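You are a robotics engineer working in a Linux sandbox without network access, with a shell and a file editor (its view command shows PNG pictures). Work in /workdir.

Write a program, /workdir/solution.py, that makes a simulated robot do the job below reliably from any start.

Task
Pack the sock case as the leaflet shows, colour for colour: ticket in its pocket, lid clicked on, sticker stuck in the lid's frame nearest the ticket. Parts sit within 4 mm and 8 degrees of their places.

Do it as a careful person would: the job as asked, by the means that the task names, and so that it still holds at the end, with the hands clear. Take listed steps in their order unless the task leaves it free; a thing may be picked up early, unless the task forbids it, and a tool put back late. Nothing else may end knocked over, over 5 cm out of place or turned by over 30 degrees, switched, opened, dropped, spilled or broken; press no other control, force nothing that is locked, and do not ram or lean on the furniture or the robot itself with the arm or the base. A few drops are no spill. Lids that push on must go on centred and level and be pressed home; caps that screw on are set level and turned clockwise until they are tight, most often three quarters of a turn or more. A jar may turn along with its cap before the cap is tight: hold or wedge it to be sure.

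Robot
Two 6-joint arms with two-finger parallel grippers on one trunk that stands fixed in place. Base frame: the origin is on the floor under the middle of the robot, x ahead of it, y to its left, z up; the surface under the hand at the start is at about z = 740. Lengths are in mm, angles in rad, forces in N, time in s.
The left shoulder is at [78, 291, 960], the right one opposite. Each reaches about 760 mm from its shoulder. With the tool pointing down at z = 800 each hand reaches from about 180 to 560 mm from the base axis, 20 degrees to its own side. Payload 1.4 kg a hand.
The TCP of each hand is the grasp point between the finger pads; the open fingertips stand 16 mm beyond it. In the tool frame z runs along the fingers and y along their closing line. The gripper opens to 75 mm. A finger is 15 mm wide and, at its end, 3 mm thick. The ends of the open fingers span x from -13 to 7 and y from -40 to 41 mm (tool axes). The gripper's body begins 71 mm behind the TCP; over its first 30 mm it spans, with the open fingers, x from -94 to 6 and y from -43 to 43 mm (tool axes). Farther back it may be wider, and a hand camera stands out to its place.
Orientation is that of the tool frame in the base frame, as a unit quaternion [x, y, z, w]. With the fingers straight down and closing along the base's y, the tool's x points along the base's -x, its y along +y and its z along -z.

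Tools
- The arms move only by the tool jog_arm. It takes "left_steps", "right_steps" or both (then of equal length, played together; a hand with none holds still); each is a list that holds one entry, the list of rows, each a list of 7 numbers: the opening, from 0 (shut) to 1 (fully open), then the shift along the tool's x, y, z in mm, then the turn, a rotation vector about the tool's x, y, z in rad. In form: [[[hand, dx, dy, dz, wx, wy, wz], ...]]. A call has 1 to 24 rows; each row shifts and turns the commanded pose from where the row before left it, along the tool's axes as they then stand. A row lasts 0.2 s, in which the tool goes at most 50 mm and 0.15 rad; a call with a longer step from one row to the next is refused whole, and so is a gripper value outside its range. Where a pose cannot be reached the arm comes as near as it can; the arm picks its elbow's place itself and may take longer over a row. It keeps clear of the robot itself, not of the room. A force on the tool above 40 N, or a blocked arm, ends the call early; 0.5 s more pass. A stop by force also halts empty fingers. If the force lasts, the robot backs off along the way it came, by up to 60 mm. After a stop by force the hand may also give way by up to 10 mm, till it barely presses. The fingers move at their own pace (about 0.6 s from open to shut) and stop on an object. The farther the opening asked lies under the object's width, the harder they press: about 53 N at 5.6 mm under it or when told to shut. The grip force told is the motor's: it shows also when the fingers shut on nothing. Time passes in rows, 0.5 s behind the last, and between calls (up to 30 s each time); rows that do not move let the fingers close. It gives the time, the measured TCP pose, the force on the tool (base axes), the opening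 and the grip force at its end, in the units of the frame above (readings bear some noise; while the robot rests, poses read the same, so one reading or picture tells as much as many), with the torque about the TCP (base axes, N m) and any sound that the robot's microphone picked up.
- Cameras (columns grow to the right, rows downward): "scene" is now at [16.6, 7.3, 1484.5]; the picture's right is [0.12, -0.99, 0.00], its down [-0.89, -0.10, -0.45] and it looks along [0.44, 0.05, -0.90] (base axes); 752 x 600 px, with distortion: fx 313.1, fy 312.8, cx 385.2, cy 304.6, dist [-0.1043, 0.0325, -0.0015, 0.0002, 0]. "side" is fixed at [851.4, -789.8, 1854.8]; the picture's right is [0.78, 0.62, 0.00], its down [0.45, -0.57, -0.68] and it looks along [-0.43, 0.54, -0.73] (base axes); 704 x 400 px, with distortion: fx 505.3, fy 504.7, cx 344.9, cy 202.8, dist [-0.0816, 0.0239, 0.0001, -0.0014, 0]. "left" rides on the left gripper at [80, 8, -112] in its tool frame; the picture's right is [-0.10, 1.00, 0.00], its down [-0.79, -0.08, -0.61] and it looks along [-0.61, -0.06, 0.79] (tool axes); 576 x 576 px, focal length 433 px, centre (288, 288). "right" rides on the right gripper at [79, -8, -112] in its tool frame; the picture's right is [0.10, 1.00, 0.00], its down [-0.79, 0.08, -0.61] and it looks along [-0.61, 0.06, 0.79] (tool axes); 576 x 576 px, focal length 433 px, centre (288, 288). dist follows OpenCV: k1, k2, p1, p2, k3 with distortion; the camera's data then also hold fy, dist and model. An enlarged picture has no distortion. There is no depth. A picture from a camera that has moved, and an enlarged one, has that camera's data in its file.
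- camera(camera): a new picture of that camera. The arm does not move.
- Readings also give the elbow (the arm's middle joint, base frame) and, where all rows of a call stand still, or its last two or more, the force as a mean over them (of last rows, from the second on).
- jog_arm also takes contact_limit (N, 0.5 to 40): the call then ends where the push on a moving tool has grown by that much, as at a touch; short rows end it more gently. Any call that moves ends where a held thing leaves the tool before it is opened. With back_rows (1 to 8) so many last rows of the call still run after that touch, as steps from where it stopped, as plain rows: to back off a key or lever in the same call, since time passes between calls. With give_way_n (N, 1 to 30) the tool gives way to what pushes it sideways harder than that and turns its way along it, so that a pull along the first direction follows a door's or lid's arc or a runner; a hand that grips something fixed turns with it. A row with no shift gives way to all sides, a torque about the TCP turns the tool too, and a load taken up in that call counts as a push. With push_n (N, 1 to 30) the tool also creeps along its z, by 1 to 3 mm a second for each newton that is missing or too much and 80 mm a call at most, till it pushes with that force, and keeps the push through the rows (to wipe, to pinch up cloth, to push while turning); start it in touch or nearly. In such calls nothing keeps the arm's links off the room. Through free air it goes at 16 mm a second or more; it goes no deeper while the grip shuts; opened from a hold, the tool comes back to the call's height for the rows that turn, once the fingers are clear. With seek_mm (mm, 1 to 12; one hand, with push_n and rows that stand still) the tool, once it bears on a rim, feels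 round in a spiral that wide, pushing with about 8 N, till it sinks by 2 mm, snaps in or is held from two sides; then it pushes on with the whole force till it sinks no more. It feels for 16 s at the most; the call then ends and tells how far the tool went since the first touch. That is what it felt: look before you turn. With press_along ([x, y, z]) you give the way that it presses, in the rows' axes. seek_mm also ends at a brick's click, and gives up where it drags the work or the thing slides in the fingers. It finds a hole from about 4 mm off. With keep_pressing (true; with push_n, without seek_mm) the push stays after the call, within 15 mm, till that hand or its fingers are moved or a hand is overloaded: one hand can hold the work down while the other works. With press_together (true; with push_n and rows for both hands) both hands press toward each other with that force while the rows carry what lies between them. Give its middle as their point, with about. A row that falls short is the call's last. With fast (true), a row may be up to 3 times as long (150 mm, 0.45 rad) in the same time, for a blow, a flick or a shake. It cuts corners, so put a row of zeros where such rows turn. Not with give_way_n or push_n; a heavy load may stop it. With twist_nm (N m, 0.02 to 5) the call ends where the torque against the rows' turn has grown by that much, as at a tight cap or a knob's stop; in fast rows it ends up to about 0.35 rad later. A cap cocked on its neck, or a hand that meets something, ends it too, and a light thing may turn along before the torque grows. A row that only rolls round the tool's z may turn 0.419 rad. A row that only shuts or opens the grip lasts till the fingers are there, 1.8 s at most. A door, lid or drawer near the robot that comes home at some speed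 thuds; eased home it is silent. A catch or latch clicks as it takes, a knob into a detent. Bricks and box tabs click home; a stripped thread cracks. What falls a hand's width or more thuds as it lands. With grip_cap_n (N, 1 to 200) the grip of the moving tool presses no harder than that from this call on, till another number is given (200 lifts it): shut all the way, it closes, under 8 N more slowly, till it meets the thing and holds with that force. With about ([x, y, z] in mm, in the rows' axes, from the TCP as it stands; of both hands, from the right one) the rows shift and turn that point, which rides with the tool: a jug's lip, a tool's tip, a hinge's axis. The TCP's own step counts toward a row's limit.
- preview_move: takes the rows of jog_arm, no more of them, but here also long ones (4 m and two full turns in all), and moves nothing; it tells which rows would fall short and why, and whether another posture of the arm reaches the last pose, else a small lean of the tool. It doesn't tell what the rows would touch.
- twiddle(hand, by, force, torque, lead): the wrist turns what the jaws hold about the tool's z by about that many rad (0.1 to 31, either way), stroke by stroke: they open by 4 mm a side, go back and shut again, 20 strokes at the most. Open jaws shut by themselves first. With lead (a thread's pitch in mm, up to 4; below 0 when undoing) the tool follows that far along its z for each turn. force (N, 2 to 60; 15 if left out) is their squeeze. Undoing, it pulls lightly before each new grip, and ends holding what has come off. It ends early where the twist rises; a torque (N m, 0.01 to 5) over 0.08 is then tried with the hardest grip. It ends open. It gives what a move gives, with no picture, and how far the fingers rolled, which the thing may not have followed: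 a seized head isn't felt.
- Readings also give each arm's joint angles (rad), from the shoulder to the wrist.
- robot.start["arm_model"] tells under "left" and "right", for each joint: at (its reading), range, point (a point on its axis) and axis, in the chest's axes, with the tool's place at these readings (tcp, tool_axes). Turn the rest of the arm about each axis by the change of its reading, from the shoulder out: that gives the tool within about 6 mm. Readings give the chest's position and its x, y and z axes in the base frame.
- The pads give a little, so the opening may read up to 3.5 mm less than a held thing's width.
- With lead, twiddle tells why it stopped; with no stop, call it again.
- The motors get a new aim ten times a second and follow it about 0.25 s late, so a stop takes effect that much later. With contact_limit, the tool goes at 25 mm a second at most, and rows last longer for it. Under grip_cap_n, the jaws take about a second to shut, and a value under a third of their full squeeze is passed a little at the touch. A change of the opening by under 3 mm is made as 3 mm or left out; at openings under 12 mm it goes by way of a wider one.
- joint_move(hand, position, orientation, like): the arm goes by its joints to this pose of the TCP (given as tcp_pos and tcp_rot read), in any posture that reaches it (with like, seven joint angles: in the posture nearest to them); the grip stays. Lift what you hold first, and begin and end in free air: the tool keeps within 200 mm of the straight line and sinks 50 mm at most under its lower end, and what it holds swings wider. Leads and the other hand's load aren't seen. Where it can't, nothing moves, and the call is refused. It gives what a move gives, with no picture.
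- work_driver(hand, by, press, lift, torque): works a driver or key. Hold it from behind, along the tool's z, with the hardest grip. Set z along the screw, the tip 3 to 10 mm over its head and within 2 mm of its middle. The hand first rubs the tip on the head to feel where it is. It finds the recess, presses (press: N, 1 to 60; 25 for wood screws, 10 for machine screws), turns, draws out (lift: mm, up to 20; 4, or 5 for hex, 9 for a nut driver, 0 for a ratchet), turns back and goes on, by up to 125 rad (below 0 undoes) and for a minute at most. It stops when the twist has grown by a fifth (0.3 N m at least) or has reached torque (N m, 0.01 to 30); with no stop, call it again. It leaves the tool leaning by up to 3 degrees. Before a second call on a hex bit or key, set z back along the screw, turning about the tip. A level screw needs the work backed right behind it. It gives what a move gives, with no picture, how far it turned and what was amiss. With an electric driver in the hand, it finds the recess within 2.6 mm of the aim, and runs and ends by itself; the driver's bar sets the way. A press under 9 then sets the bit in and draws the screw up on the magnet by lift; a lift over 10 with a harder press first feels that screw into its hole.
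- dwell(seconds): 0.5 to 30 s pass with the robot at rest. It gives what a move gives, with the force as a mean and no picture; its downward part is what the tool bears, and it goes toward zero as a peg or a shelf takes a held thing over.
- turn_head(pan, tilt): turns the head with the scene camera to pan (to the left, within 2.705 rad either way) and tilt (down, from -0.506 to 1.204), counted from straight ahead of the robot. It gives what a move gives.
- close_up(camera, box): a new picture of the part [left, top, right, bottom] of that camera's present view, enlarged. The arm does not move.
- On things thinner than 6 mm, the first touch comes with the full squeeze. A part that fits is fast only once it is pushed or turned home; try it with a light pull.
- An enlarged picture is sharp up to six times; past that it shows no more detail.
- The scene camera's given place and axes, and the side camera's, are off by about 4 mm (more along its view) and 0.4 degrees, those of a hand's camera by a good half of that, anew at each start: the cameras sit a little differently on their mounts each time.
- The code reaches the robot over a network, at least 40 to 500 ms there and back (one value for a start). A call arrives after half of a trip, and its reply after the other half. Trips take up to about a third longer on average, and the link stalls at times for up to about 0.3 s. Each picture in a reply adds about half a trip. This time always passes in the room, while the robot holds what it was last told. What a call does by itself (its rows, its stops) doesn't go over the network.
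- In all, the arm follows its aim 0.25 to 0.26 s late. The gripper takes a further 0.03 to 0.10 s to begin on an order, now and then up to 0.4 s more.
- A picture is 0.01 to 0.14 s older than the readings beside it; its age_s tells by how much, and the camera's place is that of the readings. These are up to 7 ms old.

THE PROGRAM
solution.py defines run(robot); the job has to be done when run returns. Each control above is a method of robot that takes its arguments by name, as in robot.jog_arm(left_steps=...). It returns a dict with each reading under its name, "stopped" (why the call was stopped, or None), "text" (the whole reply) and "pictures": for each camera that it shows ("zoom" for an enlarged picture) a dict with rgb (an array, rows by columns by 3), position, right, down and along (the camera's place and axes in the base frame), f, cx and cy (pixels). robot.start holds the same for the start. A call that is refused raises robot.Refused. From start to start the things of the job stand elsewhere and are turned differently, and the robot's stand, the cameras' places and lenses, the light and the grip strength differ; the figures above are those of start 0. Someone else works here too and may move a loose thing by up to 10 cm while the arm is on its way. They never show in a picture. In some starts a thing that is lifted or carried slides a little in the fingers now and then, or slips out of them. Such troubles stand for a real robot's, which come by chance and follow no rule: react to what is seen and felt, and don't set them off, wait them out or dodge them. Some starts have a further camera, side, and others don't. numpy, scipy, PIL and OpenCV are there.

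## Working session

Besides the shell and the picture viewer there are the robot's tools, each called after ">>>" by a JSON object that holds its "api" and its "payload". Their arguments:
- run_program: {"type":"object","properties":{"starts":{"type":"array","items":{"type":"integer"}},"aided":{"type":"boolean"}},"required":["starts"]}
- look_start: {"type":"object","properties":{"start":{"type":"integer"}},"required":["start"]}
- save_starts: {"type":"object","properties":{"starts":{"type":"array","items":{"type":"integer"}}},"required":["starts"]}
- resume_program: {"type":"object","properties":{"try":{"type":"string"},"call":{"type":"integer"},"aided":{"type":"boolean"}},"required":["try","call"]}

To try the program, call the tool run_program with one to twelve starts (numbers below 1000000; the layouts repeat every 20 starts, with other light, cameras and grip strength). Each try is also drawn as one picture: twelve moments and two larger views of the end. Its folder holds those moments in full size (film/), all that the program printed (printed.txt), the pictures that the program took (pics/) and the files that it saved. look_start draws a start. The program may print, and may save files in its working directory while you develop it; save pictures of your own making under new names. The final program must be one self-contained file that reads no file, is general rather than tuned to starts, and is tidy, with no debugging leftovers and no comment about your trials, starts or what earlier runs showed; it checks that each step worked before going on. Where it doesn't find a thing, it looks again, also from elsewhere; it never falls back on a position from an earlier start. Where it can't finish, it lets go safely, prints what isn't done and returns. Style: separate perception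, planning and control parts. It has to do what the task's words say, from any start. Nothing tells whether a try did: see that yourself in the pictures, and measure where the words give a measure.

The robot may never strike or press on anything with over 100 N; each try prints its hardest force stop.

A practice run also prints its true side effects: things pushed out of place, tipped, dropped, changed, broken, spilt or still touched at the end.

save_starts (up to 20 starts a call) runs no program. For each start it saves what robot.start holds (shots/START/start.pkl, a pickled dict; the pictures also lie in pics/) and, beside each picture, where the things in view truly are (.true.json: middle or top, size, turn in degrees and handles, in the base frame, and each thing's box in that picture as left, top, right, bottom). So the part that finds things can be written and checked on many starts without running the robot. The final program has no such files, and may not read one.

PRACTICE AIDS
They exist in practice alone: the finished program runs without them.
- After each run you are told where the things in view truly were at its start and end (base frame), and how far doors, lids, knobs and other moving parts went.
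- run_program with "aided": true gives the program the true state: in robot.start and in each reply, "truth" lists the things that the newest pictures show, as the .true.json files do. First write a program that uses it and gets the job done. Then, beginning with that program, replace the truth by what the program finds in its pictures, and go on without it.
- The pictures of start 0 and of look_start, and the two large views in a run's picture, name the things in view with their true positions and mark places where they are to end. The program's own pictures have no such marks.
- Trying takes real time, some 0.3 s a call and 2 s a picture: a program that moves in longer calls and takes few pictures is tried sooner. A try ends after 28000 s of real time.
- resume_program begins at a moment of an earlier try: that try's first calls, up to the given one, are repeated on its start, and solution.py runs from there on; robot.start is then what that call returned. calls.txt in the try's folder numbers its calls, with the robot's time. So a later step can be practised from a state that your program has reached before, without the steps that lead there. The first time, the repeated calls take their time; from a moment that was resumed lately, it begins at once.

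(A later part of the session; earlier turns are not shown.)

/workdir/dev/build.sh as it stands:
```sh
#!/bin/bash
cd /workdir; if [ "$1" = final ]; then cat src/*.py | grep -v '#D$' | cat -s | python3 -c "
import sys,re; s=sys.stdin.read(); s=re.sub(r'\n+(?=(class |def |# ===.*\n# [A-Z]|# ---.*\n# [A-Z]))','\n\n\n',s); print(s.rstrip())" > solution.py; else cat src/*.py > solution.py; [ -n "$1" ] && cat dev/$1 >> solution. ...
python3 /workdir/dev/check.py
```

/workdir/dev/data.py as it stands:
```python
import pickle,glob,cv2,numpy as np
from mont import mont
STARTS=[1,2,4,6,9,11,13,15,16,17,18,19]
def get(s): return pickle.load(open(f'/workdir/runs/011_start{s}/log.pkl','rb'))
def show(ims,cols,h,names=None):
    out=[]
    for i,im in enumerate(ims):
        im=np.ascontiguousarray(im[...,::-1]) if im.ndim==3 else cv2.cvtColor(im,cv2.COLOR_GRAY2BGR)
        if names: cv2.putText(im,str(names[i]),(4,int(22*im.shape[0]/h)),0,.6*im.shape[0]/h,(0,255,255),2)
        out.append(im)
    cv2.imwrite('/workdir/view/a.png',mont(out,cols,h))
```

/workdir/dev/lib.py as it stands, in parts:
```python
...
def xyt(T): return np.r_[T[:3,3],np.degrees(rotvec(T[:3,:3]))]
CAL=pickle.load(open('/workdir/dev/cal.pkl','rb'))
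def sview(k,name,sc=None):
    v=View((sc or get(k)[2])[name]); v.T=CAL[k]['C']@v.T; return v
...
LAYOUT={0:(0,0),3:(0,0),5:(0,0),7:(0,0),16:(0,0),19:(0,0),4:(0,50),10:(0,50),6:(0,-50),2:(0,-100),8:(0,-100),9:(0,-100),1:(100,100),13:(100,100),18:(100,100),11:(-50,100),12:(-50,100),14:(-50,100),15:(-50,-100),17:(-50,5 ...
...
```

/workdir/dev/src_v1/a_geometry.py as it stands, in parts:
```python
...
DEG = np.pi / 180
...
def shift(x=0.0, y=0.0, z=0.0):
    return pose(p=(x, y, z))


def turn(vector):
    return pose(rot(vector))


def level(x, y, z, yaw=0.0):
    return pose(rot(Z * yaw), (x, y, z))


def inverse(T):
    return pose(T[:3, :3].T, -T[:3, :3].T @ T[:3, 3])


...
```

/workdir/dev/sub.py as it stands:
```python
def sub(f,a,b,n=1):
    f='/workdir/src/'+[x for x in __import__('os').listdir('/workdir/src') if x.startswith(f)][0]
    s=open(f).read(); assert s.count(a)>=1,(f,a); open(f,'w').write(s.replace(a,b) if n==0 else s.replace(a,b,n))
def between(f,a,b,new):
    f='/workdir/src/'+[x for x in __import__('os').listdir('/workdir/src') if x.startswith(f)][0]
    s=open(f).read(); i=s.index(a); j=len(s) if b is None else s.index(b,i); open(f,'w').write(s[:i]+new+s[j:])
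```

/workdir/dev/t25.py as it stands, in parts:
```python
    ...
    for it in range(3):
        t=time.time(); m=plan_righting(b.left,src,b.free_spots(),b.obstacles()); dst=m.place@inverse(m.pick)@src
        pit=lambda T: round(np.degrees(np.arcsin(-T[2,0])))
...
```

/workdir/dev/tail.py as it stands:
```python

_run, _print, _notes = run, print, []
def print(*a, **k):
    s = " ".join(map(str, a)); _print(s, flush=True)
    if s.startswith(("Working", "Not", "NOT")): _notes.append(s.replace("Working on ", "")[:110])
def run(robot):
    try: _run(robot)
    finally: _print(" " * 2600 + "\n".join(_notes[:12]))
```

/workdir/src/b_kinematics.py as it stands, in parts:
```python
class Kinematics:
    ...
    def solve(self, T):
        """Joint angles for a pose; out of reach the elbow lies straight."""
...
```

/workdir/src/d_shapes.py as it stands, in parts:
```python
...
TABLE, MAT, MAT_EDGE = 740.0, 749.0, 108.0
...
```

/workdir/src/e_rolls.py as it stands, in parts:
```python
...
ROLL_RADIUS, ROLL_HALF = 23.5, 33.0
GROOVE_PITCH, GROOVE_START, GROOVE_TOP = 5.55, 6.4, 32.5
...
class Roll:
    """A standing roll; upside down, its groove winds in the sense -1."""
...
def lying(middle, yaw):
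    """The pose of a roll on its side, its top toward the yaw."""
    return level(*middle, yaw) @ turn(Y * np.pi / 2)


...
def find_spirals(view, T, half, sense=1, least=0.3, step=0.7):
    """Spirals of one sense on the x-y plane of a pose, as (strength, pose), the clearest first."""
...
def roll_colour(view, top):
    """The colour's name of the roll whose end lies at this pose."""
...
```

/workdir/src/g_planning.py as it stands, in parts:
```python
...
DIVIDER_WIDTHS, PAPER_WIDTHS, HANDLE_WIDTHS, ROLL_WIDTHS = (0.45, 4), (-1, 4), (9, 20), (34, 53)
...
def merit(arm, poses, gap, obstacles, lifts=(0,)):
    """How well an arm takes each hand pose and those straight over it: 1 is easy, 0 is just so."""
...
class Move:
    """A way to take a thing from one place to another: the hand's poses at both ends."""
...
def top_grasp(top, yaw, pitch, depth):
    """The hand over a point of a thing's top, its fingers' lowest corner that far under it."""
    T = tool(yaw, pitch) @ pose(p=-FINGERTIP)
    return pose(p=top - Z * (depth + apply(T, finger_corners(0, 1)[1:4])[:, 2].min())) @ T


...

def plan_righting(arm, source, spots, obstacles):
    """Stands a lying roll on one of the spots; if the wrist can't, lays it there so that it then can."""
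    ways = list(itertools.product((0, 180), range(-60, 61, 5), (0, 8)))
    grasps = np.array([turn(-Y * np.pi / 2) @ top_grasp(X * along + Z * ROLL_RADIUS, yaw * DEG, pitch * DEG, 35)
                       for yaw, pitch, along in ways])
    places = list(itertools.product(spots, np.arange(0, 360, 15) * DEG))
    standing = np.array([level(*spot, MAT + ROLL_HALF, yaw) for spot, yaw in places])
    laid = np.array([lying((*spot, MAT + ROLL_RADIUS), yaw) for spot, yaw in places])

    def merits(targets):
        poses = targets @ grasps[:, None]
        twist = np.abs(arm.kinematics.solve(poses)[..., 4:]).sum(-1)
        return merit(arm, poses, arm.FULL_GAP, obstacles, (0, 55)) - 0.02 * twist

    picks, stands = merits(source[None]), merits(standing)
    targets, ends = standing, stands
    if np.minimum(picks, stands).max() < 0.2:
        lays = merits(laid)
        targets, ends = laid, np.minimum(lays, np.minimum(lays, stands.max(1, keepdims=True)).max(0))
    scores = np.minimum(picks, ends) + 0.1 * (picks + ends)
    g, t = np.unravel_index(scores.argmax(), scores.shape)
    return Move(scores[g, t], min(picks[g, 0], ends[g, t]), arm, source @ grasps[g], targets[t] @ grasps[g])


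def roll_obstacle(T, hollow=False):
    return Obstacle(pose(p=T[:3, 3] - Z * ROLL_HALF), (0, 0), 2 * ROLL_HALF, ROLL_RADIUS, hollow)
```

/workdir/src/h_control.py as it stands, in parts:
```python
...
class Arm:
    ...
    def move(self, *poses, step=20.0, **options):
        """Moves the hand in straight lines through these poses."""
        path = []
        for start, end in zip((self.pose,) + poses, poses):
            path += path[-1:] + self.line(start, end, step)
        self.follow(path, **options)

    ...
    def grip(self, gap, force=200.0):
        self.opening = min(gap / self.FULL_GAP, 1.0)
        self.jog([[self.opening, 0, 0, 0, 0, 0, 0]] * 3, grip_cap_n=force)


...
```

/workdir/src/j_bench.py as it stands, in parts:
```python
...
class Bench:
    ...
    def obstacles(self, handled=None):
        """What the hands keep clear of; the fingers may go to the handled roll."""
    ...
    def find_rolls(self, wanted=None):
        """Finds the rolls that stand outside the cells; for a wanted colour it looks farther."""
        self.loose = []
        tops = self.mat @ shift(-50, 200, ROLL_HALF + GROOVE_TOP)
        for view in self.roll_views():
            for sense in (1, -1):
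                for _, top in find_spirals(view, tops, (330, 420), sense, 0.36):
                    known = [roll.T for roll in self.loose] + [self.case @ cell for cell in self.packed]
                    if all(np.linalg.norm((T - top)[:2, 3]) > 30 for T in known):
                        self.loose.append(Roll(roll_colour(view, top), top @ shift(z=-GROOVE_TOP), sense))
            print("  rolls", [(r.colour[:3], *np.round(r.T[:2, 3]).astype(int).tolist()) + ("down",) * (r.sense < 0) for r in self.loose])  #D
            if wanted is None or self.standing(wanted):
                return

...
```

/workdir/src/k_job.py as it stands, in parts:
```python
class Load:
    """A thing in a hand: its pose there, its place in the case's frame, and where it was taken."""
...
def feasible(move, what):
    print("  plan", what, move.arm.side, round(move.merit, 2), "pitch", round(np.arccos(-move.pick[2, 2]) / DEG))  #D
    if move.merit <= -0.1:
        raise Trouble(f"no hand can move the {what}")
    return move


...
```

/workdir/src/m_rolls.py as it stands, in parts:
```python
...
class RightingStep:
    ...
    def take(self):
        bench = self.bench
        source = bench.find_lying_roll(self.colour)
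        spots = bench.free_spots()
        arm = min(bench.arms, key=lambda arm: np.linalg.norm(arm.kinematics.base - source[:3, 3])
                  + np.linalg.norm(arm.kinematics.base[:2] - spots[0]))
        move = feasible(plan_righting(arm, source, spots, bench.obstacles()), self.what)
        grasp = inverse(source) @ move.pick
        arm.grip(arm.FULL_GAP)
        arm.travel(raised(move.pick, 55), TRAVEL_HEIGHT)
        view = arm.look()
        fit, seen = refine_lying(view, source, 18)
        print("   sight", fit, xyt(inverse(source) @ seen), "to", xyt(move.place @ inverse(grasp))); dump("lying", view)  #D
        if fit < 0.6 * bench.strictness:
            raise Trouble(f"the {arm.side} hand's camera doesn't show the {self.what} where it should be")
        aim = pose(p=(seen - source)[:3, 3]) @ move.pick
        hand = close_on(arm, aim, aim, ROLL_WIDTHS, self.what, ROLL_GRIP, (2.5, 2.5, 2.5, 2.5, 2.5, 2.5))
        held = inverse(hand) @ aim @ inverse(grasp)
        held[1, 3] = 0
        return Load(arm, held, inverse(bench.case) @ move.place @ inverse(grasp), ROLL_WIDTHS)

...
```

```bash
cd /workdir/dev; cat > /tmp/e.py <<'E'
import sys; sys.path.insert(0,'/workdir/dev')
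from sub import *
between('g_','def plan_righting','def roll_obstacle','''def plan_righting(arm, source, spots, obstacles):
    """Stands a lying roll on one of the spots; if the wrist can't, lays it there so that it then can.

    Returns the move and the roll's pose at its end. Fingers that come askew turn the roll square.
    """
    ways = np.array(list(itertools.product((0, 180), range(-55, 56, 5), (8, -8, -20))))
    grasps = np.array([[turn(-Y * np.pi / 2) @ top_grasp(X * along + Z * ROLL_RADIUS, (yaw + askew) * DEG, pitch * DEG, 33)
                        for askew in (0, -15, 15)] for yaw, pitch, along in ways])
    places = list(itertools.product(spots, np.arange(0, 360, 15) * DEG))
    standing = np.array([level(*spot, MAT + ROLL_HALF, yaw) for spot, yaw in places])
    laid = np.array([lying((*spot, MAT + ROLL_RADIUS), yaw) for spot, yaw in places])

    def merits(poses):
        twist = np.abs(arm.kinematics.solve(poses)[..., 4:]).sum(-1)
        return merit(arm, poses, arm.FULL_GAP, obstacles, (0, 55)) - 0.02 * twist

    picks, stands = merits(source @ grasps), merits(standing @ grasps[:, :1])
    askew = (picks - (0, 0.4, 0.4)).argmax(1)
    picks = np.take_along_axis(picks, askew[:, None], 1)
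    targets, ends = standing, stands
    if np.minimum(picks, stands).max() < 0.3:
        lays = merits(laid @ grasps[:, :1])
        rightable = np.minimum(lays, stands.max(1, keepdims=True))[ways[:, 2] > 0].max(0)
        targets, ends = laid, np.minimum(lays, rightable)
    scores = np.minimum(picks, ends) + 0.1 * (picks + ends) - (0.3 * (askew > 0) - ways[:, 2] / 100)[:, None]
    g, t = np.unravel_index(scores.argmax(), scores.shape)
    return Move(scores[g, t], min(picks[g, 0], ends[g, t]), arm, source @ grasps[g, askew[g]],
                targets[t] @ grasps[g, 0]), targets[t]


''')
between('m_','        move = feasible(plan_righting','        arm.grip(arm.FULL','''        move, target = plan_righting(arm, source, spots, bench.obstacles())
        feasible(move, self.what)
''')
sub('m_','xyt(move.place @ inverse(grasp)))','xyt(target))')
sub('m_','''        held = inverse(hand) @ aim @ inverse(grasp)
        held[1, 3] = 0
        return Load(arm, held, inverse(bench.case) @ move.place @ inverse(grasp), ROLL_WIDTHS)''','''        held = inverse(hand) @ aim @ inverse(move.place) @ target
        held[1, 3] = 0
        return Load(arm, held, inverse(bench.case) @ target, ROLL_WIDTHS)''')
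between('j_','            for sense in (1, -1):','            print("  rolls"','''            spirals = [(*spiral, sense) for sense in (1, -1)
                       for spiral in find_spirals(view, tops, (330, 420), sense, 0.36)]
            for _, top, sense in sorted(spirals, key=lambda spiral: -spiral[0]):
                known = [roll.T for roll in self.loose] + [self.case @ cell for cell in self.packed]
                if all(np.linalg.norm((T - top)[:2, 3]) > 30 for T in known):
                    self.loose.append(Roll(roll_colour(view, top), top @ shift(z=-GROOVE_TOP), sense))
''')
E
python3 /tmp/e.py; sed -i 's/m=plan_righting(b.left,src,b.free_spots(),b.obstacles()); dst=m.place@inverse(m.pick)@src/m,dst=plan_righting(b.left,src,b.free_spots(),b.obstacles())/; /mirrored/d; /found/d' t25.py; python3 t25.py; cat > t27.py <<'E'
from lib import *
for k in STARTS:
    dx,dy=LAYOUT[k]; v=sview(k,'rolls'); tops=level(457+dx,-10+dy,MAT)@shift(-50,200,65.5)
    sp=sorted([(*s,e) for e in (1,-1) for s in find_spirals(v,tops,(330,420),e,.25)],key=lambda s:-s[0]); kn=[];out=[]
    for a,T,e in sp:
        if all(np.linalg.norm((K-T)[:2,3])>30 for K in kn): kn.append(T); out.append(round(float(a*e),2))
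    print(k,out[8:],end=' | ')
E
python3 t27.py
```

```text
  merit 0.97 pitch 30 30 to [261. 225. 772.] [ 0.26 -0.97  0.  ] q [-0.13  1.06  1.1   0.47 -0.12 -0.22] [-0.17  0.04  2.73  0.14  0.47  1.09] 0.8
  merit 0.98 pitch -40 50 to [429.  78. 782.] [0. 0. 1.] q [-0.75  0.84  1.87  1.05 -0.35  0.45] [-0.55  0.44  2.37 -0.55 -0.02 -0.01] 0.2
  merit 0.97 pitch 30 30 to [291. 352. 772.] [0.5  0.87 0.  ] q [0.24 1.09 1.05 0.5  0.16 0.29] [ 0.06  0.08  2.69  0.06 -0.43 -0.91] 0.9
  merit 0.99 pitch -35 55 to [425. 421. 782.] [0. 0. 1.] q [ 0.53  0.84  1.78  1.07  0.29 -0.43] [ 0.35  0.37  2.64 -0.83  0.07  0.05] 0.3
  merit 0.97 pitch 20 20 to [352. 306. 772.] [0.26 0.97 0.  ] q [0.11 1.   1.17 0.62 0.03 0.09] [-0.03  0.35  2.28  0.43 -0.34 -1.32] 1.1
  merit 0.97 pitch -40 50 to [440. 291. 782.] [0. 0. 1.] q [ 0.44  0.9   1.71  1.03  0.51 -0.74] [-0.03  0.32  2.59 -0.64 -0.03 -0.02] 0.3
  merit 0.15 pitch 50 50 to [345. 443. 772.] [ 0.71 -0.71  0.  ] q [0.37 1.34 0.73 0.22 0.18 0.15] [0.88 0.53 2.17 0.56 0.87 1.72] 0.5
  merit 0.97 pitch -35 55 to [416. 503. 782.] [0. 0. 1.] q [ 0.1   0.91  1.61  1.04 -0.46  0.79] [ 0.52  0.43  2.54 -0.78 -0.01 -0.  ] 0.2
  merit 0.97 pitch 25 25 to [318. 253. 772.] [0.71 0.71 0.  ] q [-0.09  1.11  0.97  0.62 -0.04 -0.08] [-0.28  0.2   2.51  0.21 -0.38 -1.02] 1.0
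  merit 0.98 pitch -40 50 to [413. 253. 782.] [0. 0. 1.] q [ 0.17  0.95  1.64  1.16  0.38 -0.5 ] [-0.08  0.27  2.68 -0.67  0.14  0.12] 0.3
1 [0.69, 0.69, 0.69, 0.61] | 2 [0.74, 0.7, 0.65, 0.64, 0.26] | 4 [0.68, 0.68, 0.67, 0.57, 0.27, 0.26] | 6 [0.68, 0.68, 0.67, 0.67, 0.26, -0.25] | 9 [0.67, 0.66, 0.65, -0.29] | 11 [0.67, 0.64, 0.59, 0.59, 0.27] | 13 [0.67, 0.66, 0.64, 0.64, 0.25] | 15 [0.71, 0.69, 0.67, 0.66, 0.27, 0.26] | 16 [0.67, 0.67, 0.65, -0.27] | 17 [0.65, 0.62, 0.44, -0.27] | 18 [0.69, 0.68, 0.57] | 19 [0.71, 0.69, 0.6, 0.28] | 
```

```bash
cd /workdir; dev/build.sh
```

```text
(no output)
```

>>> {"api": "run_program", "payload": {"starts": [29,36,37,38,39,21,31,35]}}

```text
start 29: the program ran to its end; ended at 3231 s after 1423 calls; force stops 0; side effects: none; picture: runs/031_start29/film.png
truly, at the start (base frame, mm): long divider middle [346.0, -410.0, 774.0], turned -90.0 degrees; long divider middle [321.0, -410.0, 774.0], turned -90.0 degrees; short divider middle [296.0, -410.0, 774.0], turned -90.0 degrees; short divider middle [271.0, -410.0, 774.0], turned -90.0 degrees; short divider middle [246.0, -410.0, 774.0], turned -90.0 degrees; pink ticket middle [221.0, -410.0, 786.0], turned -90.0 degrees; teal rolled face cloth middle [336.0, 142.0, 782.0], turned 50.0 degrees; white rolled face cloth middle [493.0, 175.0, 782.0], turned -11.0 degrees; white rolled face cloth middle [520.0, 324.0, 782.0], turned -103.0 degrees; teal rolled face cloth middle [267.0, 228.0, 782.0], turned -52.0 degrees; red sock roll middle [358.0, 227.0, 782.0], turned 72.0 degrees; yellow sock roll middle [624.0, 239.0, 763.0], turned 97.0 degrees; red sock roll middle [415.0, 310.0, 782.0], turned -168.0 degrees; yellow sock roll middle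 [257.0, 146.0, 782.0], turned 2.0 degrees; black sock roll middle [556.0, 62.0, 782.0], turned 100.0 degrees; black sock roll middle [265.0, 30.0, 782.0], turned -4.0 degrees
truly, at the end (base frame, mm): long divider middle [485.0, -111.0, 774.0], turned 90.0 degrees; long divider middle [427.0, -111.0, 774.0], turned 90.0 degrees; short divider middle [456.0, -52.0, 774.0], turned 0.0 degrees; short divider middle [457.0, -110.0, 774.0], turned 0.0 degrees; short divider middle [456.0, -169.0, 774.0], turned 0.0 degrees; pink ticket middle [226.0, -409.0, 786.0], turned -91.0 degrees; teal rolled face cloth middle [514.0, -24.0, 786.0], turned 48.0 degrees; white rolled face cloth middle [513.0, -140.0, 786.0], turned -67.0 degrees; white rolled face cloth middle [514.0, -80.0, 786.0], turned -162.0 degrees; teal rolled face cloth middle [513.0, -197.0, 786.0], turned -82.0 degrees; red sock roll middle [457.0, -24.0, 786.0], turned 57.0 degrees; yellow sock roll middle [624.0, 239.0, 763.0], turned 97.0 degrees; red sock roll middle [456.0, -138.0, 786.0], turned 103.0 degrees; yellow sock roll middle [456.0, -81.0, 786.0], turned 17.0 degrees; black sock roll middle [396.0, -81.0, 786.0], turned 84.0 degrees; black sock roll middle [397.0, -20.0, 786.0], turned 21.0 degrees
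                                                                                                                                                                                                                                                                                                                                                                                                                                                                                                                                                                                                                                                                                                                                                                                                                                                                                                                                                                                                                                                                                                                                                                                                                                                                                                                                                                                                                                                                                                                                                                                                                                                                                                                                                                                                                                                                                                                                                    a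 white roll in its cell: the left hand's camera doesn't show the white roll where it should be
a yellow roll stood up: no yellow roll is found
a yellow roll stood up: no yellow roll is found
a yellow roll stood up: no yellow roll is found
a yellow roll stood up: no yellow roll is found
a yellow roll stood up: no yellow roll is found
a yellow roll stood up: no yellow roll is found
a yellow roll stood up: no yellow roll is found
a yellow roll stood up: no yellow roll is found
a yellow roll stood up: no yellow roll is found
a yellow roll stood up: no yellow roll is found
a yellow roll stood up: no yellow roll is found

start 36: the program ran to its end; ended at 975 s after 421 calls; force stops 0; side effects: none; picture: runs/031_start36/film.png
truly, at the start (base frame, mm): long divider middle [346.0, -310.0, 774.0], turned -90.0 degrees; long divider middle [321.0, -310.0, 774.0], turned -90.0 degrees; short divider middle [296.0, -310.0, 774.0], turned -90.0 degrees; short divider middle [271.0, -310.0, 774.0], turned -90.0 degrees; short divider middle [246.0, -310.0, 774.0], turned -90.0 degrees; pink ticket middle [221.0, -310.0, 786.0], turned -90.0 degrees; teal rolled face cloth middle [320.0, 246.0, 782.0], turned -90.0 degrees; white rolled face cloth middle [535.0, 233.0, 782.0], turned -142.0 degrees; white rolled face cloth middle [488.0, 418.0, 782.0], turned 180.0 degrees; teal rolled face cloth middle [403.0, 297.0, 782.0], turned -51.0 degrees; red sock roll middle [421.0, 418.0, 782.0], turned -159.0 degrees; yellow sock roll middle [287.0, 350.0, 782.0], turned 97.0 degrees; red sock roll middle [245.0, 181.0, 782.0], turned -100.0 degrees; yellow sock roll middle [618.0, 422.0, 764.0], turned -95.0 degrees; black sock roll middle [338.0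, 161.0, 782.0], turned -5.0 degrees; black sock roll middle [288.0, 98.0, 782.0], turned -1.0 degrees
truly, at the end (base frame, mm): long divider middle [470.0, -28.0, 774.0], turned 92.0 degrees; long divider middle [410.0, -29.0, 782.0], turned 90.0 degrees; short divider middle [439.0, 29.0, 776.0], turned 1.0 degrees; short divider middle [292.0, -312.0, 770.0], turned -90.0 degrees; short divider middle [246.0, -310.0, 774.0], turned -90.0 degrees; pink ticket middle [221.0, -310.0, 786.0], turned -90.0 degrees; teal rolled face cloth middle [320.0, 246.0, 782.0], turned -90.0 degrees; white rolled face cloth middle [535.0, 233.0, 782.0], turned -142.0 degrees; white rolled face cloth middle [488.0, 418.0, 782.0], turned 180.0 degrees; teal rolled face cloth middle [403.0, 297.0, 782.0], turned -51.0 degrees; red sock roll middle [421.0, 418.0, 782.0], turned -159.0 degrees; yellow sock roll middle [287.0, 350.0, 782.0], turned 97.0 degrees; red sock roll middle [245.0, 181.0, 782.0], turned -100.0 degrees; yellow sock roll middle [618.0, 422.0, 764.0], turned -95.0 degrees; black sock roll middle [338.0, 161.0, 782.0], turned -5.0 degrees; black sock roll middle [288.0, 98.0, 782.0], turned -1.0 degrees
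                                                                                                                                                                                                                                                                                                                                                                                                                                                                                                                                                                                                                                                                                                                                                                                                                                                                                                                                                                                                                                                                                                                                                                                                                                                                                                                                                                                                                                                                                                                                                                                                                                                                                                                                                                                                                                                                                                                                     the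 short divider in its place: the short divider doesn't go down
the short divider in its place: the short divider doesn't go down
the short divider in its place: the short divider doesn't go down
the short divider in its place: the short divider doesn't go down
the short divider in its place: the short divider doesn't go down
the short divider in its place: the short divider doesn't go down
the short divider in its place: the short divider doesn't go down
the short divider in its place: the short divider doesn't go down
Not done: the short divider in its place; the short divider in its place; the rolls in the middle of their cel

start 37: the program ran to its end; ended at 1476 s after 714 calls; force stops 0; side effects: none; picture: runs/031_start37/film.png
truly, at the start (base frame, mm): long divider middle [296.0, -260.0, 774.0], turned -90.0 degrees; long divider middle [271.0, -260.0, 774.0], turned -90.0 degrees; short divider middle [246.0, -260.0, 774.0], turned -90.0 degrees; short divider middle [221.0, -260.0, 774.0], turned -90.0 degrees; short divider middle [196.0, -260.0, 774.0], turned -90.0 degrees; pink ticket middle [171.0, -260.0, 786.0], turned -90.0 degrees; teal rolled face cloth middle [270.0, 296.0, 782.0], turned -90.0 degrees; white rolled face cloth middle [443.0, 285.0, 782.0], turned 7.0 degrees; white rolled face cloth middle [486.0, 466.0, 782.0], turned -157.0 degrees; teal rolled face cloth middle [186.0, 358.0, 782.0], turned 5.0 degrees; red sock roll middle [354.0, 300.0, 782.0], turned 8.0 degrees; yellow sock roll middle [574.0, 357.0, 764.0], turned 91.0 degrees; red sock roll middle [191.0, 453.0, 782.0], turned -1.0 degrees; yellow sock roll middle [365.0, 378.0, 782.0], turned -121.0 degrees; black sock roll middle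 [514.0, 235.0, 782.0], turned -143.0 degrees; black sock roll middle [220.0, 200.0, 782.0], turned 37.0 degrees
truly, at the end (base frame, mm): long divider middle [437.0, 40.0, 774.0], turned -90.0 degrees; long divider middle [379.0, 40.0, 774.0], turned -90.0 degrees; short divider middle [407.0, 98.0, 774.0], turned -179.0 degrees; short divider middle [407.0, 40.0, 774.0], turned -179.0 degrees; short divider middle [408.0, -18.0, 774.0], turned -180.0 degrees; pink ticket middle [185.0, -263.0, 786.0], turned -89.0 degrees; teal rolled face cloth middle [466.0, 127.0, 786.0], turned -120.0 degrees; white rolled face cloth middle [464.0, 69.0, 786.0], turned -55.0 degrees; white rolled face cloth middle [466.0, 11.0, 786.0], turned 128.0 degrees; teal rolled face cloth middle [464.0, -47.0, 786.0], turned 75.0 degrees; red sock roll middle [405.0, 127.0, 786.0], turned -19.0 degrees; yellow sock roll middle [407.0, -46.0, 786.0], turned 80.0 degrees; red sock roll middle [407.0, 13.0, 786.0], turned -89.0 degrees; yellow sock roll middle [408.0, 69.0, 786.0], turned 176.0 degrees; black sock roll middle [347.0, 68.0, 786.0], turned -176.0 degrees; black sock roll middle [348.0, 128.0, 786.0], turned 38.0 degrees
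                                                                                                                                                                                                                                                                                                                                                                                                                                                                                                                                                                                                                                                                                                                                                                                                                                                                                                                                                                                                                                                                                                                                                                                                                                                                                                                                                                                                                                                                                                                                                                                                                                                                                                                                                                                                  the short divider in its place: the short divider is held up at the rim
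a red roll in its cell: the left hand's camera doesn't show the red roll where it should be
a red roll in its cell: the left hand's camera doesn't show the red roll where it should be
the ticket in its place: the right arm can't reach there
the ticket in its place: no hand can move the ticket
the ticket in its place: no hand can move the ticket
the ticket in its place: no hand can move the ticket
the ticket in its place: no hand can move the ticket
the ticket in its place: no hand can move the ticket
the ticket in its place: no hand can move the ticket
the ticket in its place: no hand can move the ticket
Not done: the ticket in its place; the lid clicked on; the sticker stuck in its frame

start 38: the program ran to its end; ended at 1839 s after 963 calls; force stops 0; side effects: none; picture: runs/031_start38/film.png
truly, at the start (base frame, mm): long divider middle [446.0, -210.0, 774.0], turned -90.0 degrees; long divider middle [421.0, -210.0, 774.0], turned -90.0 degrees; short divider middle [396.0, -210.0, 774.0], turned -90.0 degrees; short divider middle [371.0, -210.0, 774.0], turned -90.0 degrees; short divider middle [346.0, -210.0, 774.0], turned -90.0 degrees; pink ticket middle [321.0, -210.0, 786.0], turned -90.0 degrees; teal rolled face cloth middle [417.0, 370.0, 782.0], turned -120.0 degrees; white rolled face cloth middle [632.0, 427.0, 782.0], turned -122.0 degrees; white rolled face cloth middle [727.0, 522.0, 764.0], turned 83.0 degrees; teal rolled face cloth middle [348.0, 234.0, 782.0], turned 3.0 degrees; red sock roll middle [515.0, 346.0, 782.0], turned 98.0 degrees; yellow sock roll middle [576.0, 528.0, 782.0], turned 168.0 degrees; red sock roll middle [496.0, 463.0, 782.0], turned -69.0 degrees; yellow sock roll middle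 [349.0, 451.0, 782.0], turned -84.0 degrees; black sock roll middle [610.0, 264.0, 782.0], turned -74.0 degrees; black sock roll middle [430.0, 262.0, 782.0], turned -23.0 degrees
truly, at the end (base frame, mm): long divider middle [561.0, 60.0, 774.0], turned -97.0 degrees; long divider middle [503.0, 67.0, 774.0], turned -97.0 degrees; short divider middle [539.0, 121.0, 774.0], turned -7.0 degrees; short divider middle [532.0, 63.0, 774.0], turned 173.0 degrees; short divider middle [525.0, 6.0, 774.0], turned 173.0 degrees; pink ticket middle [324.0, -211.0, 786.0], turned -88.0 degrees; teal rolled face cloth middle [577.0, -27.0, 786.0], turned -164.0 degrees; white rolled face cloth middle [591.0, 85.0, 786.0], turned -120.0 degrees; white rolled face cloth middle [415.0, 368.0, 772.0], turned 14.0 degrees; teal rolled face cloth middle [598.0, 143.0, 786.0], turned 4.0 degrees; red sock roll middle [528.0, 36.0, 786.0], turned 25.0 degrees; yellow sock roll middle [519.0, -22.0, 786.0], turned 79.0 degrees; red sock roll middle [542.0, 150.0, 786.0], turned -98.0 degrees; yellow sock roll middle [534.0, 94.0, 786.0], turned -82.0 degrees; black sock roll middle [476.0, 101.0, 786.0], turned -29.0 degrees; black sock roll middle [482.0, 158.0, 786.0], turned -38.0 degrees
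                                                                                                                                                                                                                                                                                                                                                                                                                                                                                                                                                                                                                                                                                                                                                                                                                                                                                                                                                                                                                                                                                                                                                                                                                                                                                                                                                                                                                                                                                                                                                                                                                                                                                                                      the long divider in its place: the right hand's camera doesn't show the case where it should be
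the long divider in its place: the right hand's camera doesn't show the case where it should be
the short divider in its place: the short divider isn't seen where it should stand
the short divider in its place: the short divider isn't seen where it should stand
a white roll stood up: no hand can move the lying white roll
a white roll stood up: no hand can move the lying white roll
a white roll stood up: no hand can move the lying white roll
a white roll stood up: no hand can move the lying white roll
a white roll stood up: no hand can move the lying white roll
a white roll stood up: no hand can move the lying white roll
a white roll stood up: no hand can move the lying white roll
a white roll stood up: no hand can move the lying white roll

start 39: the program ran to its end; ended at 2774 s after 1325 calls; force stops 0; side effects: none; picture: runs/031_start39/film.png
truly, at the start (base frame, mm): long divider middle [346.0, -310.0, 774.0], turned -90.0 degrees; long divider middle [321.0, -310.0, 774.0], turned -90.0 degrees; short divider middle [296.0, -310.0, 774.0], turned -90.0 degrees; short divider middle [271.0, -310.0, 774.0], turned -90.0 degrees; short divider middle [246.0, -310.0, 774.0], turned -90.0 degrees; pink ticket middle [221.0, -310.0, 786.0], turned -90.0 degrees; teal rolled face cloth middle [320.0, 246.0, 782.0], turned -90.0 degrees; white rolled face cloth middle [618.0, 251.0, 763.0], turned -90.0 degrees; white rolled face cloth middle [344.0, 428.0, 782.0], turned -168.0 degrees; teal rolled face cloth middle [250.0, 282.0, 782.0], turned -119.0 degrees; red sock roll middle [415.0, 246.0, 782.0], turned 98.0 degrees; yellow sock roll middle [359.0, 169.0, 782.0], turned -59.0 degrees; red sock roll middle [433.0, 407.0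, 782.0], turned -4.0 degrees; yellow sock roll middle [399.0, 315.0, 782.0], turned 177.0 degrees; black sock roll middle [458.0, 163.0, 782.0], turned -164.0 degrees; black sock roll middle [273.0, 178.0, 782.0], turned 152.0 degrees
truly, at the end (base frame, mm): long divider middle [487.0, -8.0, 774.0], turned 90.0 degrees; long divider middle [429.0, -8.0, 774.0], turned 90.0 degrees; short divider middle [458.0, 50.0, 774.0], turned 0.0 degrees; short divider middle [457.0, -9.0, 774.0], turned 0.0 degrees; short divider middle [457.0, -67.0, 774.0], turned -1.0 degrees; pink ticket middle [222.0, -310.0, 786.0], turned -89.0 degrees; teal rolled face cloth middle [516.0, 78.0, 786.0], turned -105.0 degrees; white rolled face cloth middle [618.0, 251.0, 763.0], turned -90.0 degrees; white rolled face cloth middle [516.0, 21.0, 786.0], turned 102.0 degrees; teal rolled face cloth middle [514.0, -96.0, 786.0], turned -73.0 degrees; red sock roll middle [456.0, -35.0, 786.0], turned 53.0 degrees; yellow sock roll middle [456.0, -92.0, 786.0], turned -88.0 degrees; red sock roll middle [457.0, 78.0, 786.0], turned -49.0 degrees; yellow sock roll middle [458.0, 19.0, 786.0], turned 41.0 degrees; black sock roll middle [399.0, 22.0, 786.0], turned 167.0 degrees; black sock roll middle [397.0, 80.0, 786.0], turned 154.0 degrees
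                                                                                                                                                                                                                                                                                                                                                                                                                                                                                                                                                                                                                                                                                                                                                                                                                                                                                                                                                                                                                                                                                                                                                                                                                                                                                                                                                                                                    a white roll in its cell: the left hand's camera doesn't show the white roll where it should be
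a white roll in its cell: the left hand's camera doesn't show the white roll where it should be
a white roll in its cell: the left hand's camera doesn't show the white roll where it should be
a white roll in its cell: the left hand's camera doesn't show the white roll where it should be
a white roll in its cell: the left hand's camera doesn't show the white roll where it should be
a white roll in its cell: the left hand's camera doesn't show the white roll where it should be
a white roll in its cell: the left hand's camera doesn't show the white roll where it should be
a white roll in its cell: the left hand's camera doesn't show the white roll where it should be
a white roll in its cell: the left hand's camera doesn't show the white roll where it should be
a white roll in its cell: the left hand's camera doesn't show the white roll where it should be
a white roll in its cell: the left hand's camera doesn't show the white roll where it should be
a white roll in its cell: the left hand's camera doesn't show the white roll where it should be

start 21: the program ran to its end; ended at 1751 s after 902 calls; force stops 0; side effects: none; picture: runs/031_start21/film.png
truly, at the start (base frame, mm): long divider middle [446.0, -210.0, 774.0], turned -90.0 degrees; long divider middle [421.0, -210.0, 774.0], turned -90.0 degrees; short divider middle [396.0, -210.0, 774.0], turned -90.0 degrees; short divider middle [371.0, -210.0, 774.0], turned -90.0 degrees; short divider middle [346.0, -210.0, 774.0], turned -90.0 degrees; pink ticket middle [321.0, -210.0, 786.0], turned -90.0 degrees; teal rolled face cloth middle [402.0, 335.0, 782.0], turned -88.0 degrees; white rolled face cloth middle [623.0, 337.0, 782.0], turned -26.0 degrees; white rolled face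 cloth middle [610.0, 510.0, 782.0], turned 4.0 degrees; teal rolled face cloth middle [371.0, 425.0, 782.0], turned -115.0 degrees; red sock roll middle [341.0, 313.0, 782.0], turned -3.0 degrees; yellow sock roll middle [575.0, 430.0, 782.0], turned -89.0 degrees; red sock roll middle [493.0, 519.0, 782.0], turned -7.0 degrees; yellow sock roll middle [505.0, 369.0, 782.0], turned 73.0 degrees; black sock roll middle [610.0, 264.0, 782.0], turned -74.0 degrees; black sock roll middle [397.0, 236.0, 782.0], turned -100.0 degrees
truly, at the end (base frame, mm): long divider middle [562.0, 61.0, 774.0], turned -97.0 degrees; long divider middle [505.0, 66.0, 774.0], turned -97.0 degrees; short divider middle [540.0, 121.0, 774.0], turned -4.0 degrees; short divider middle [534.0, 63.0, 774.0], turned 176.0 degrees; short divider middle [526.0, 6.0, 774.0], turned 176.0 degrees; pink ticket middle [426.0, 77.0, 786.0], turned -97.0 degrees; teal rolled face cloth middle [600.0, 146.0, 786.0], turned -85.0 degrees; white rolled face cloth middle [586.0, 26.0, 786.0], turned -37.0 degrees; white rolled face cloth middle [593.0, 88.0, 786.0], turned 15.0 degrees; teal rolled face cloth middle [575.0, -33.0, 786.0], turned 157.0 degrees; red sock roll middle [527.0, 36.0, 786.0], turned -1.0 degrees; yellow sock roll middle [536.0, 93.0, 786.0], turned -69.0 degrees; red sock roll middle [546.0, 151.0, 786.0], turned -62.0 degrees; yellow sock roll middle [523.0, -21.0, 786.0], turned -2.0 degrees; black sock roll middle [479.0, 100.0, 786.0], turned 146.0 degrees; black sock roll middle [484.0, 156.0, 786.0], turned -101.0 degrees
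                                                                                                                                                                                                                                                                                                                                                                                                                                                                                                                                                                                                                                                                                                                                                                                                                                                                                                                                                                                                                                                                                                                                                                                                                                                                                                                                                                                                                                                                                                                                                                                                                                                                                                                                                                                                                                                                                                                                                                                                                                                                                                                                                                                                                                                         a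 teal roll in its cell: the left arm was stopped: stopped in row 6 (left hand): the held thing left the tool;
a teal roll in its cell: the teal roll doesn't go into its cell
the lid clicked on: the lid rests on the case's rim
the lid clicked on: the lid rests on the case's rim
the lid clicked on: the lid rests on the case's rim

start 31: the program ran to its end; ended at 1766 s after 846 calls; force stops 0; side effects: none; picture: runs/031_start31/film.png
truly, at the start (base frame, mm): long divider middle [296.0, -210.0, 774.0], turned -90.0 degrees; long divider middle [271.0, -210.0, 774.0], turned -90.0 degrees; short divider middle [246.0, -210.0, 774.0], turned -90.0 degrees; short divider middle [221.0, -210.0, 774.0], turned -90.0 degrees; short divider middle [196.0, -210.0, 774.0], turned -90.0 degrees; pink ticket middle [171.0, -210.0, 786.0], turned -90.0 degrees; teal rolled face cloth middle [193.0, 313.0, 782.0], turned 155.0 degrees; white rolled face cloth middle [253.0, 195.0, 782.0], turned -2.0 degrees; white rolled face cloth middle [469.0, 528.0, 782.0], turned 94.0 degrees; teal rolled face cloth middle [270.0, 428.0, 782.0], turned 51.0 degrees; red sock roll middle [365.0, 346.0, 782.0], turned 98.0 degrees; yellow sock roll middle [460.0, 428.0, 782.0], turned 145.0 degrees; red sock roll middle [365.0, 510.0, 782.0], turned -168.0 degrees; yellow sock roll middle [365.0, 428.0, 782.0], turned -121.0 degrees; black sock roll middle [512.0, 262.0, 782.0], turned -163.0 degrees; black sock roll middle [352.0, 262.0, 782.0], turned -33.0 degrees
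truly, at the end (base frame, mm): long divider middle [435.0, 89.0, 774.0], turned -91.0 degrees; long divider middle [377.0, 90.0, 774.0], turned -91.0 degrees; short divider middle [407.0, 147.0, 774.0], turned 179.0 degrees; short divider middle [406.0, 89.0, 774.0], turned 179.0 degrees; short divider middle [405.0, 31.0, 774.0], turned 179.0 degrees; pink ticket middle [301.0, 92.0, 786.0], turned -91.0 degrees; teal rolled face cloth middle [462.0, 3.0, 786.0], turned 21.0 degrees; white rolled face cloth middle [465.0, 119.0, 786.0], turned -14.0 degrees; white rolled face cloth middle [463.0, 61.0, 786.0], turned 4.0 degrees; teal rolled face cloth middle [464.0, 178.0, 786.0], turned 11.0 degrees; red sock roll middle [404.0, 60.0, 786.0], turned -53.0 degrees; yellow sock roll middle [404.0, 120.0, 786.0], turned 85.0 degrees; red sock roll middle [407.0, 178.0, 786.0], turned 146.0 degrees; yellow sock roll middle [404.0, 4.0, 786.0], turned 88.0 degrees; black sock roll middle [346.0, 179.0, 786.0], turned 168.0 degrees; black sock roll middle [347.0, 120.0, 786.0], turned -170.0 degrees
                                                                                                                                                                                                                                                                                                                                                                                                                                                                                                                                                                                                                                                                                                                                                                                                                                                                                                                                                                                                                                                                                                                                                                                                                                                                                                                                 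                                                                                                                                                                                                                                                                                                                                                                                                                                                                                                                                                                                                                                                                                                                                                                                               a white roll in its cell: the left hand's camera doesn't show the white roll where it should be
a white roll in its cell: the left hand's camera doesn't show the white roll where it should be
the lid clicked on: the lid rests on the case's rim
the lid clicked on: the lid rests on the case's rim
the lid clicked on: the lid rests on the case's rim
the lid clicked on: the lid rests on the case's rim
the lid clicked on: the lid rests on the case's rim

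start 35: the program ran to its end; ended at 2000 s after 996 calls; force stops 0; side effects: none; picture: runs/031_start35/film.png
truly, at the start (base frame, mm): long divider middle [296.0, -410.0, 774.0], turned -90.0 degrees; long divider middle [271.0, -410.0, 774.0], turned -90.0 degrees; short divider middle [246.0, -410.0, 774.0], turned -90.0 degrees; short divider middle [221.0, -410.0, 774.0], turned -90.0 degrees; short divider middle [196.0, -410.0, 774.0], turned -90.0 degrees; pink ticket middle [171.0, -410.0, 786.0], turned -90.0 degrees; teal rolled face cloth middle [296.0, 139.0, 782.0], turned -92.0 degrees; white rolled face cloth middle [369.0, 56.0, 782.0], turned -176.0 degrees; white rolled face cloth middle [460.0, 282.0, 782.0], turned 73.0 degrees; teal rolled face cloth middle [211.0, 220.0, 782.0], turned 63.0 degrees; red sock roll middle [472.0, 70.0, 782.0], turned -6.0 degrees; yellow sock roll middle [288.0, 235.0, 782.0], turned 78.0 degrees; red sock roll middle [365.0, 310.0, 782.0], turned -168.0 degrees; yellow sock roll middle [261.0, 318.0, 782.0], turned 40.0 degrees; black sock roll middle [453.0, 199.0, 782.0], turned 109.0 degrees; black sock roll middle [220.0, -19.0, 782.0], turned 102.0 degrees
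truly, at the end (base frame, mm): long divider middle [434.0, -115.0, 774.0], turned 88.0 degrees; long divider middle [376.0, -113.0, 774.0], turned 88.0 degrees; short divider middle [406.0, -56.0, 774.0], turned -1.0 degrees; short divider middle [405.0, -114.0, 774.0], turned -3.0 degrees; short divider middle [403.0, -172.0, 774.0], turned -3.0 degrees; pink ticket middle [298.0, -110.0, 786.0], turned -92.0 degrees; teal rolled face cloth middle [465.0, -27.0, 786.0], turned -109.0 degrees; white rolled face cloth middle [461.0, -143.0, 786.0], turned 168.0 degrees; white rolled face cloth middle [464.0, -85.0, 786.0], turned 14.0 degrees; teal rolled face cloth middle [459.0, -201.0, 786.0], turned -40.0 degrees; red sock roll middle [408.0, -27.0, 786.0], turned -5.0 degrees; yellow sock roll middle [406.0, -83.0, 786.0], turned 49.0 degrees; red sock roll middle [403.0, -141.0, 786.0], turned 132.0 degrees; yellow sock roll middle [403.0, -199.0, 786.0], turned -94.0 degrees; black sock roll middle [350.0, -26.0, 786.0], turned 93.0 degrees; black sock roll middle [346.0, -82.0, 786.0], turned 134.0 degrees
                                                                                                                                                                                                                                                                                                                                                                                                                                                                                                                                                                                                                                                                                                                                                                                                                                                                                                                                                                                                                                                                                                                                                                                                                                                                                                                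                                                                                                                                                                                                                                                                                                                                                                                                                                                                                                                                                                                                                                                                                                                                                                                           a white roll in its cell: the fingers don't get round the white roll
a white roll in its cell: the left hand's camera doesn't show the white roll where it should be
a white roll in its cell: the left hand's camera doesn't show the white roll where it should be
a teal roll in its cell: the right arm can't reach there
a black roll in its cell: the right arm can't reach there
a black roll in its cell: the right hand's camera doesn't show the black roll where it should be
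```

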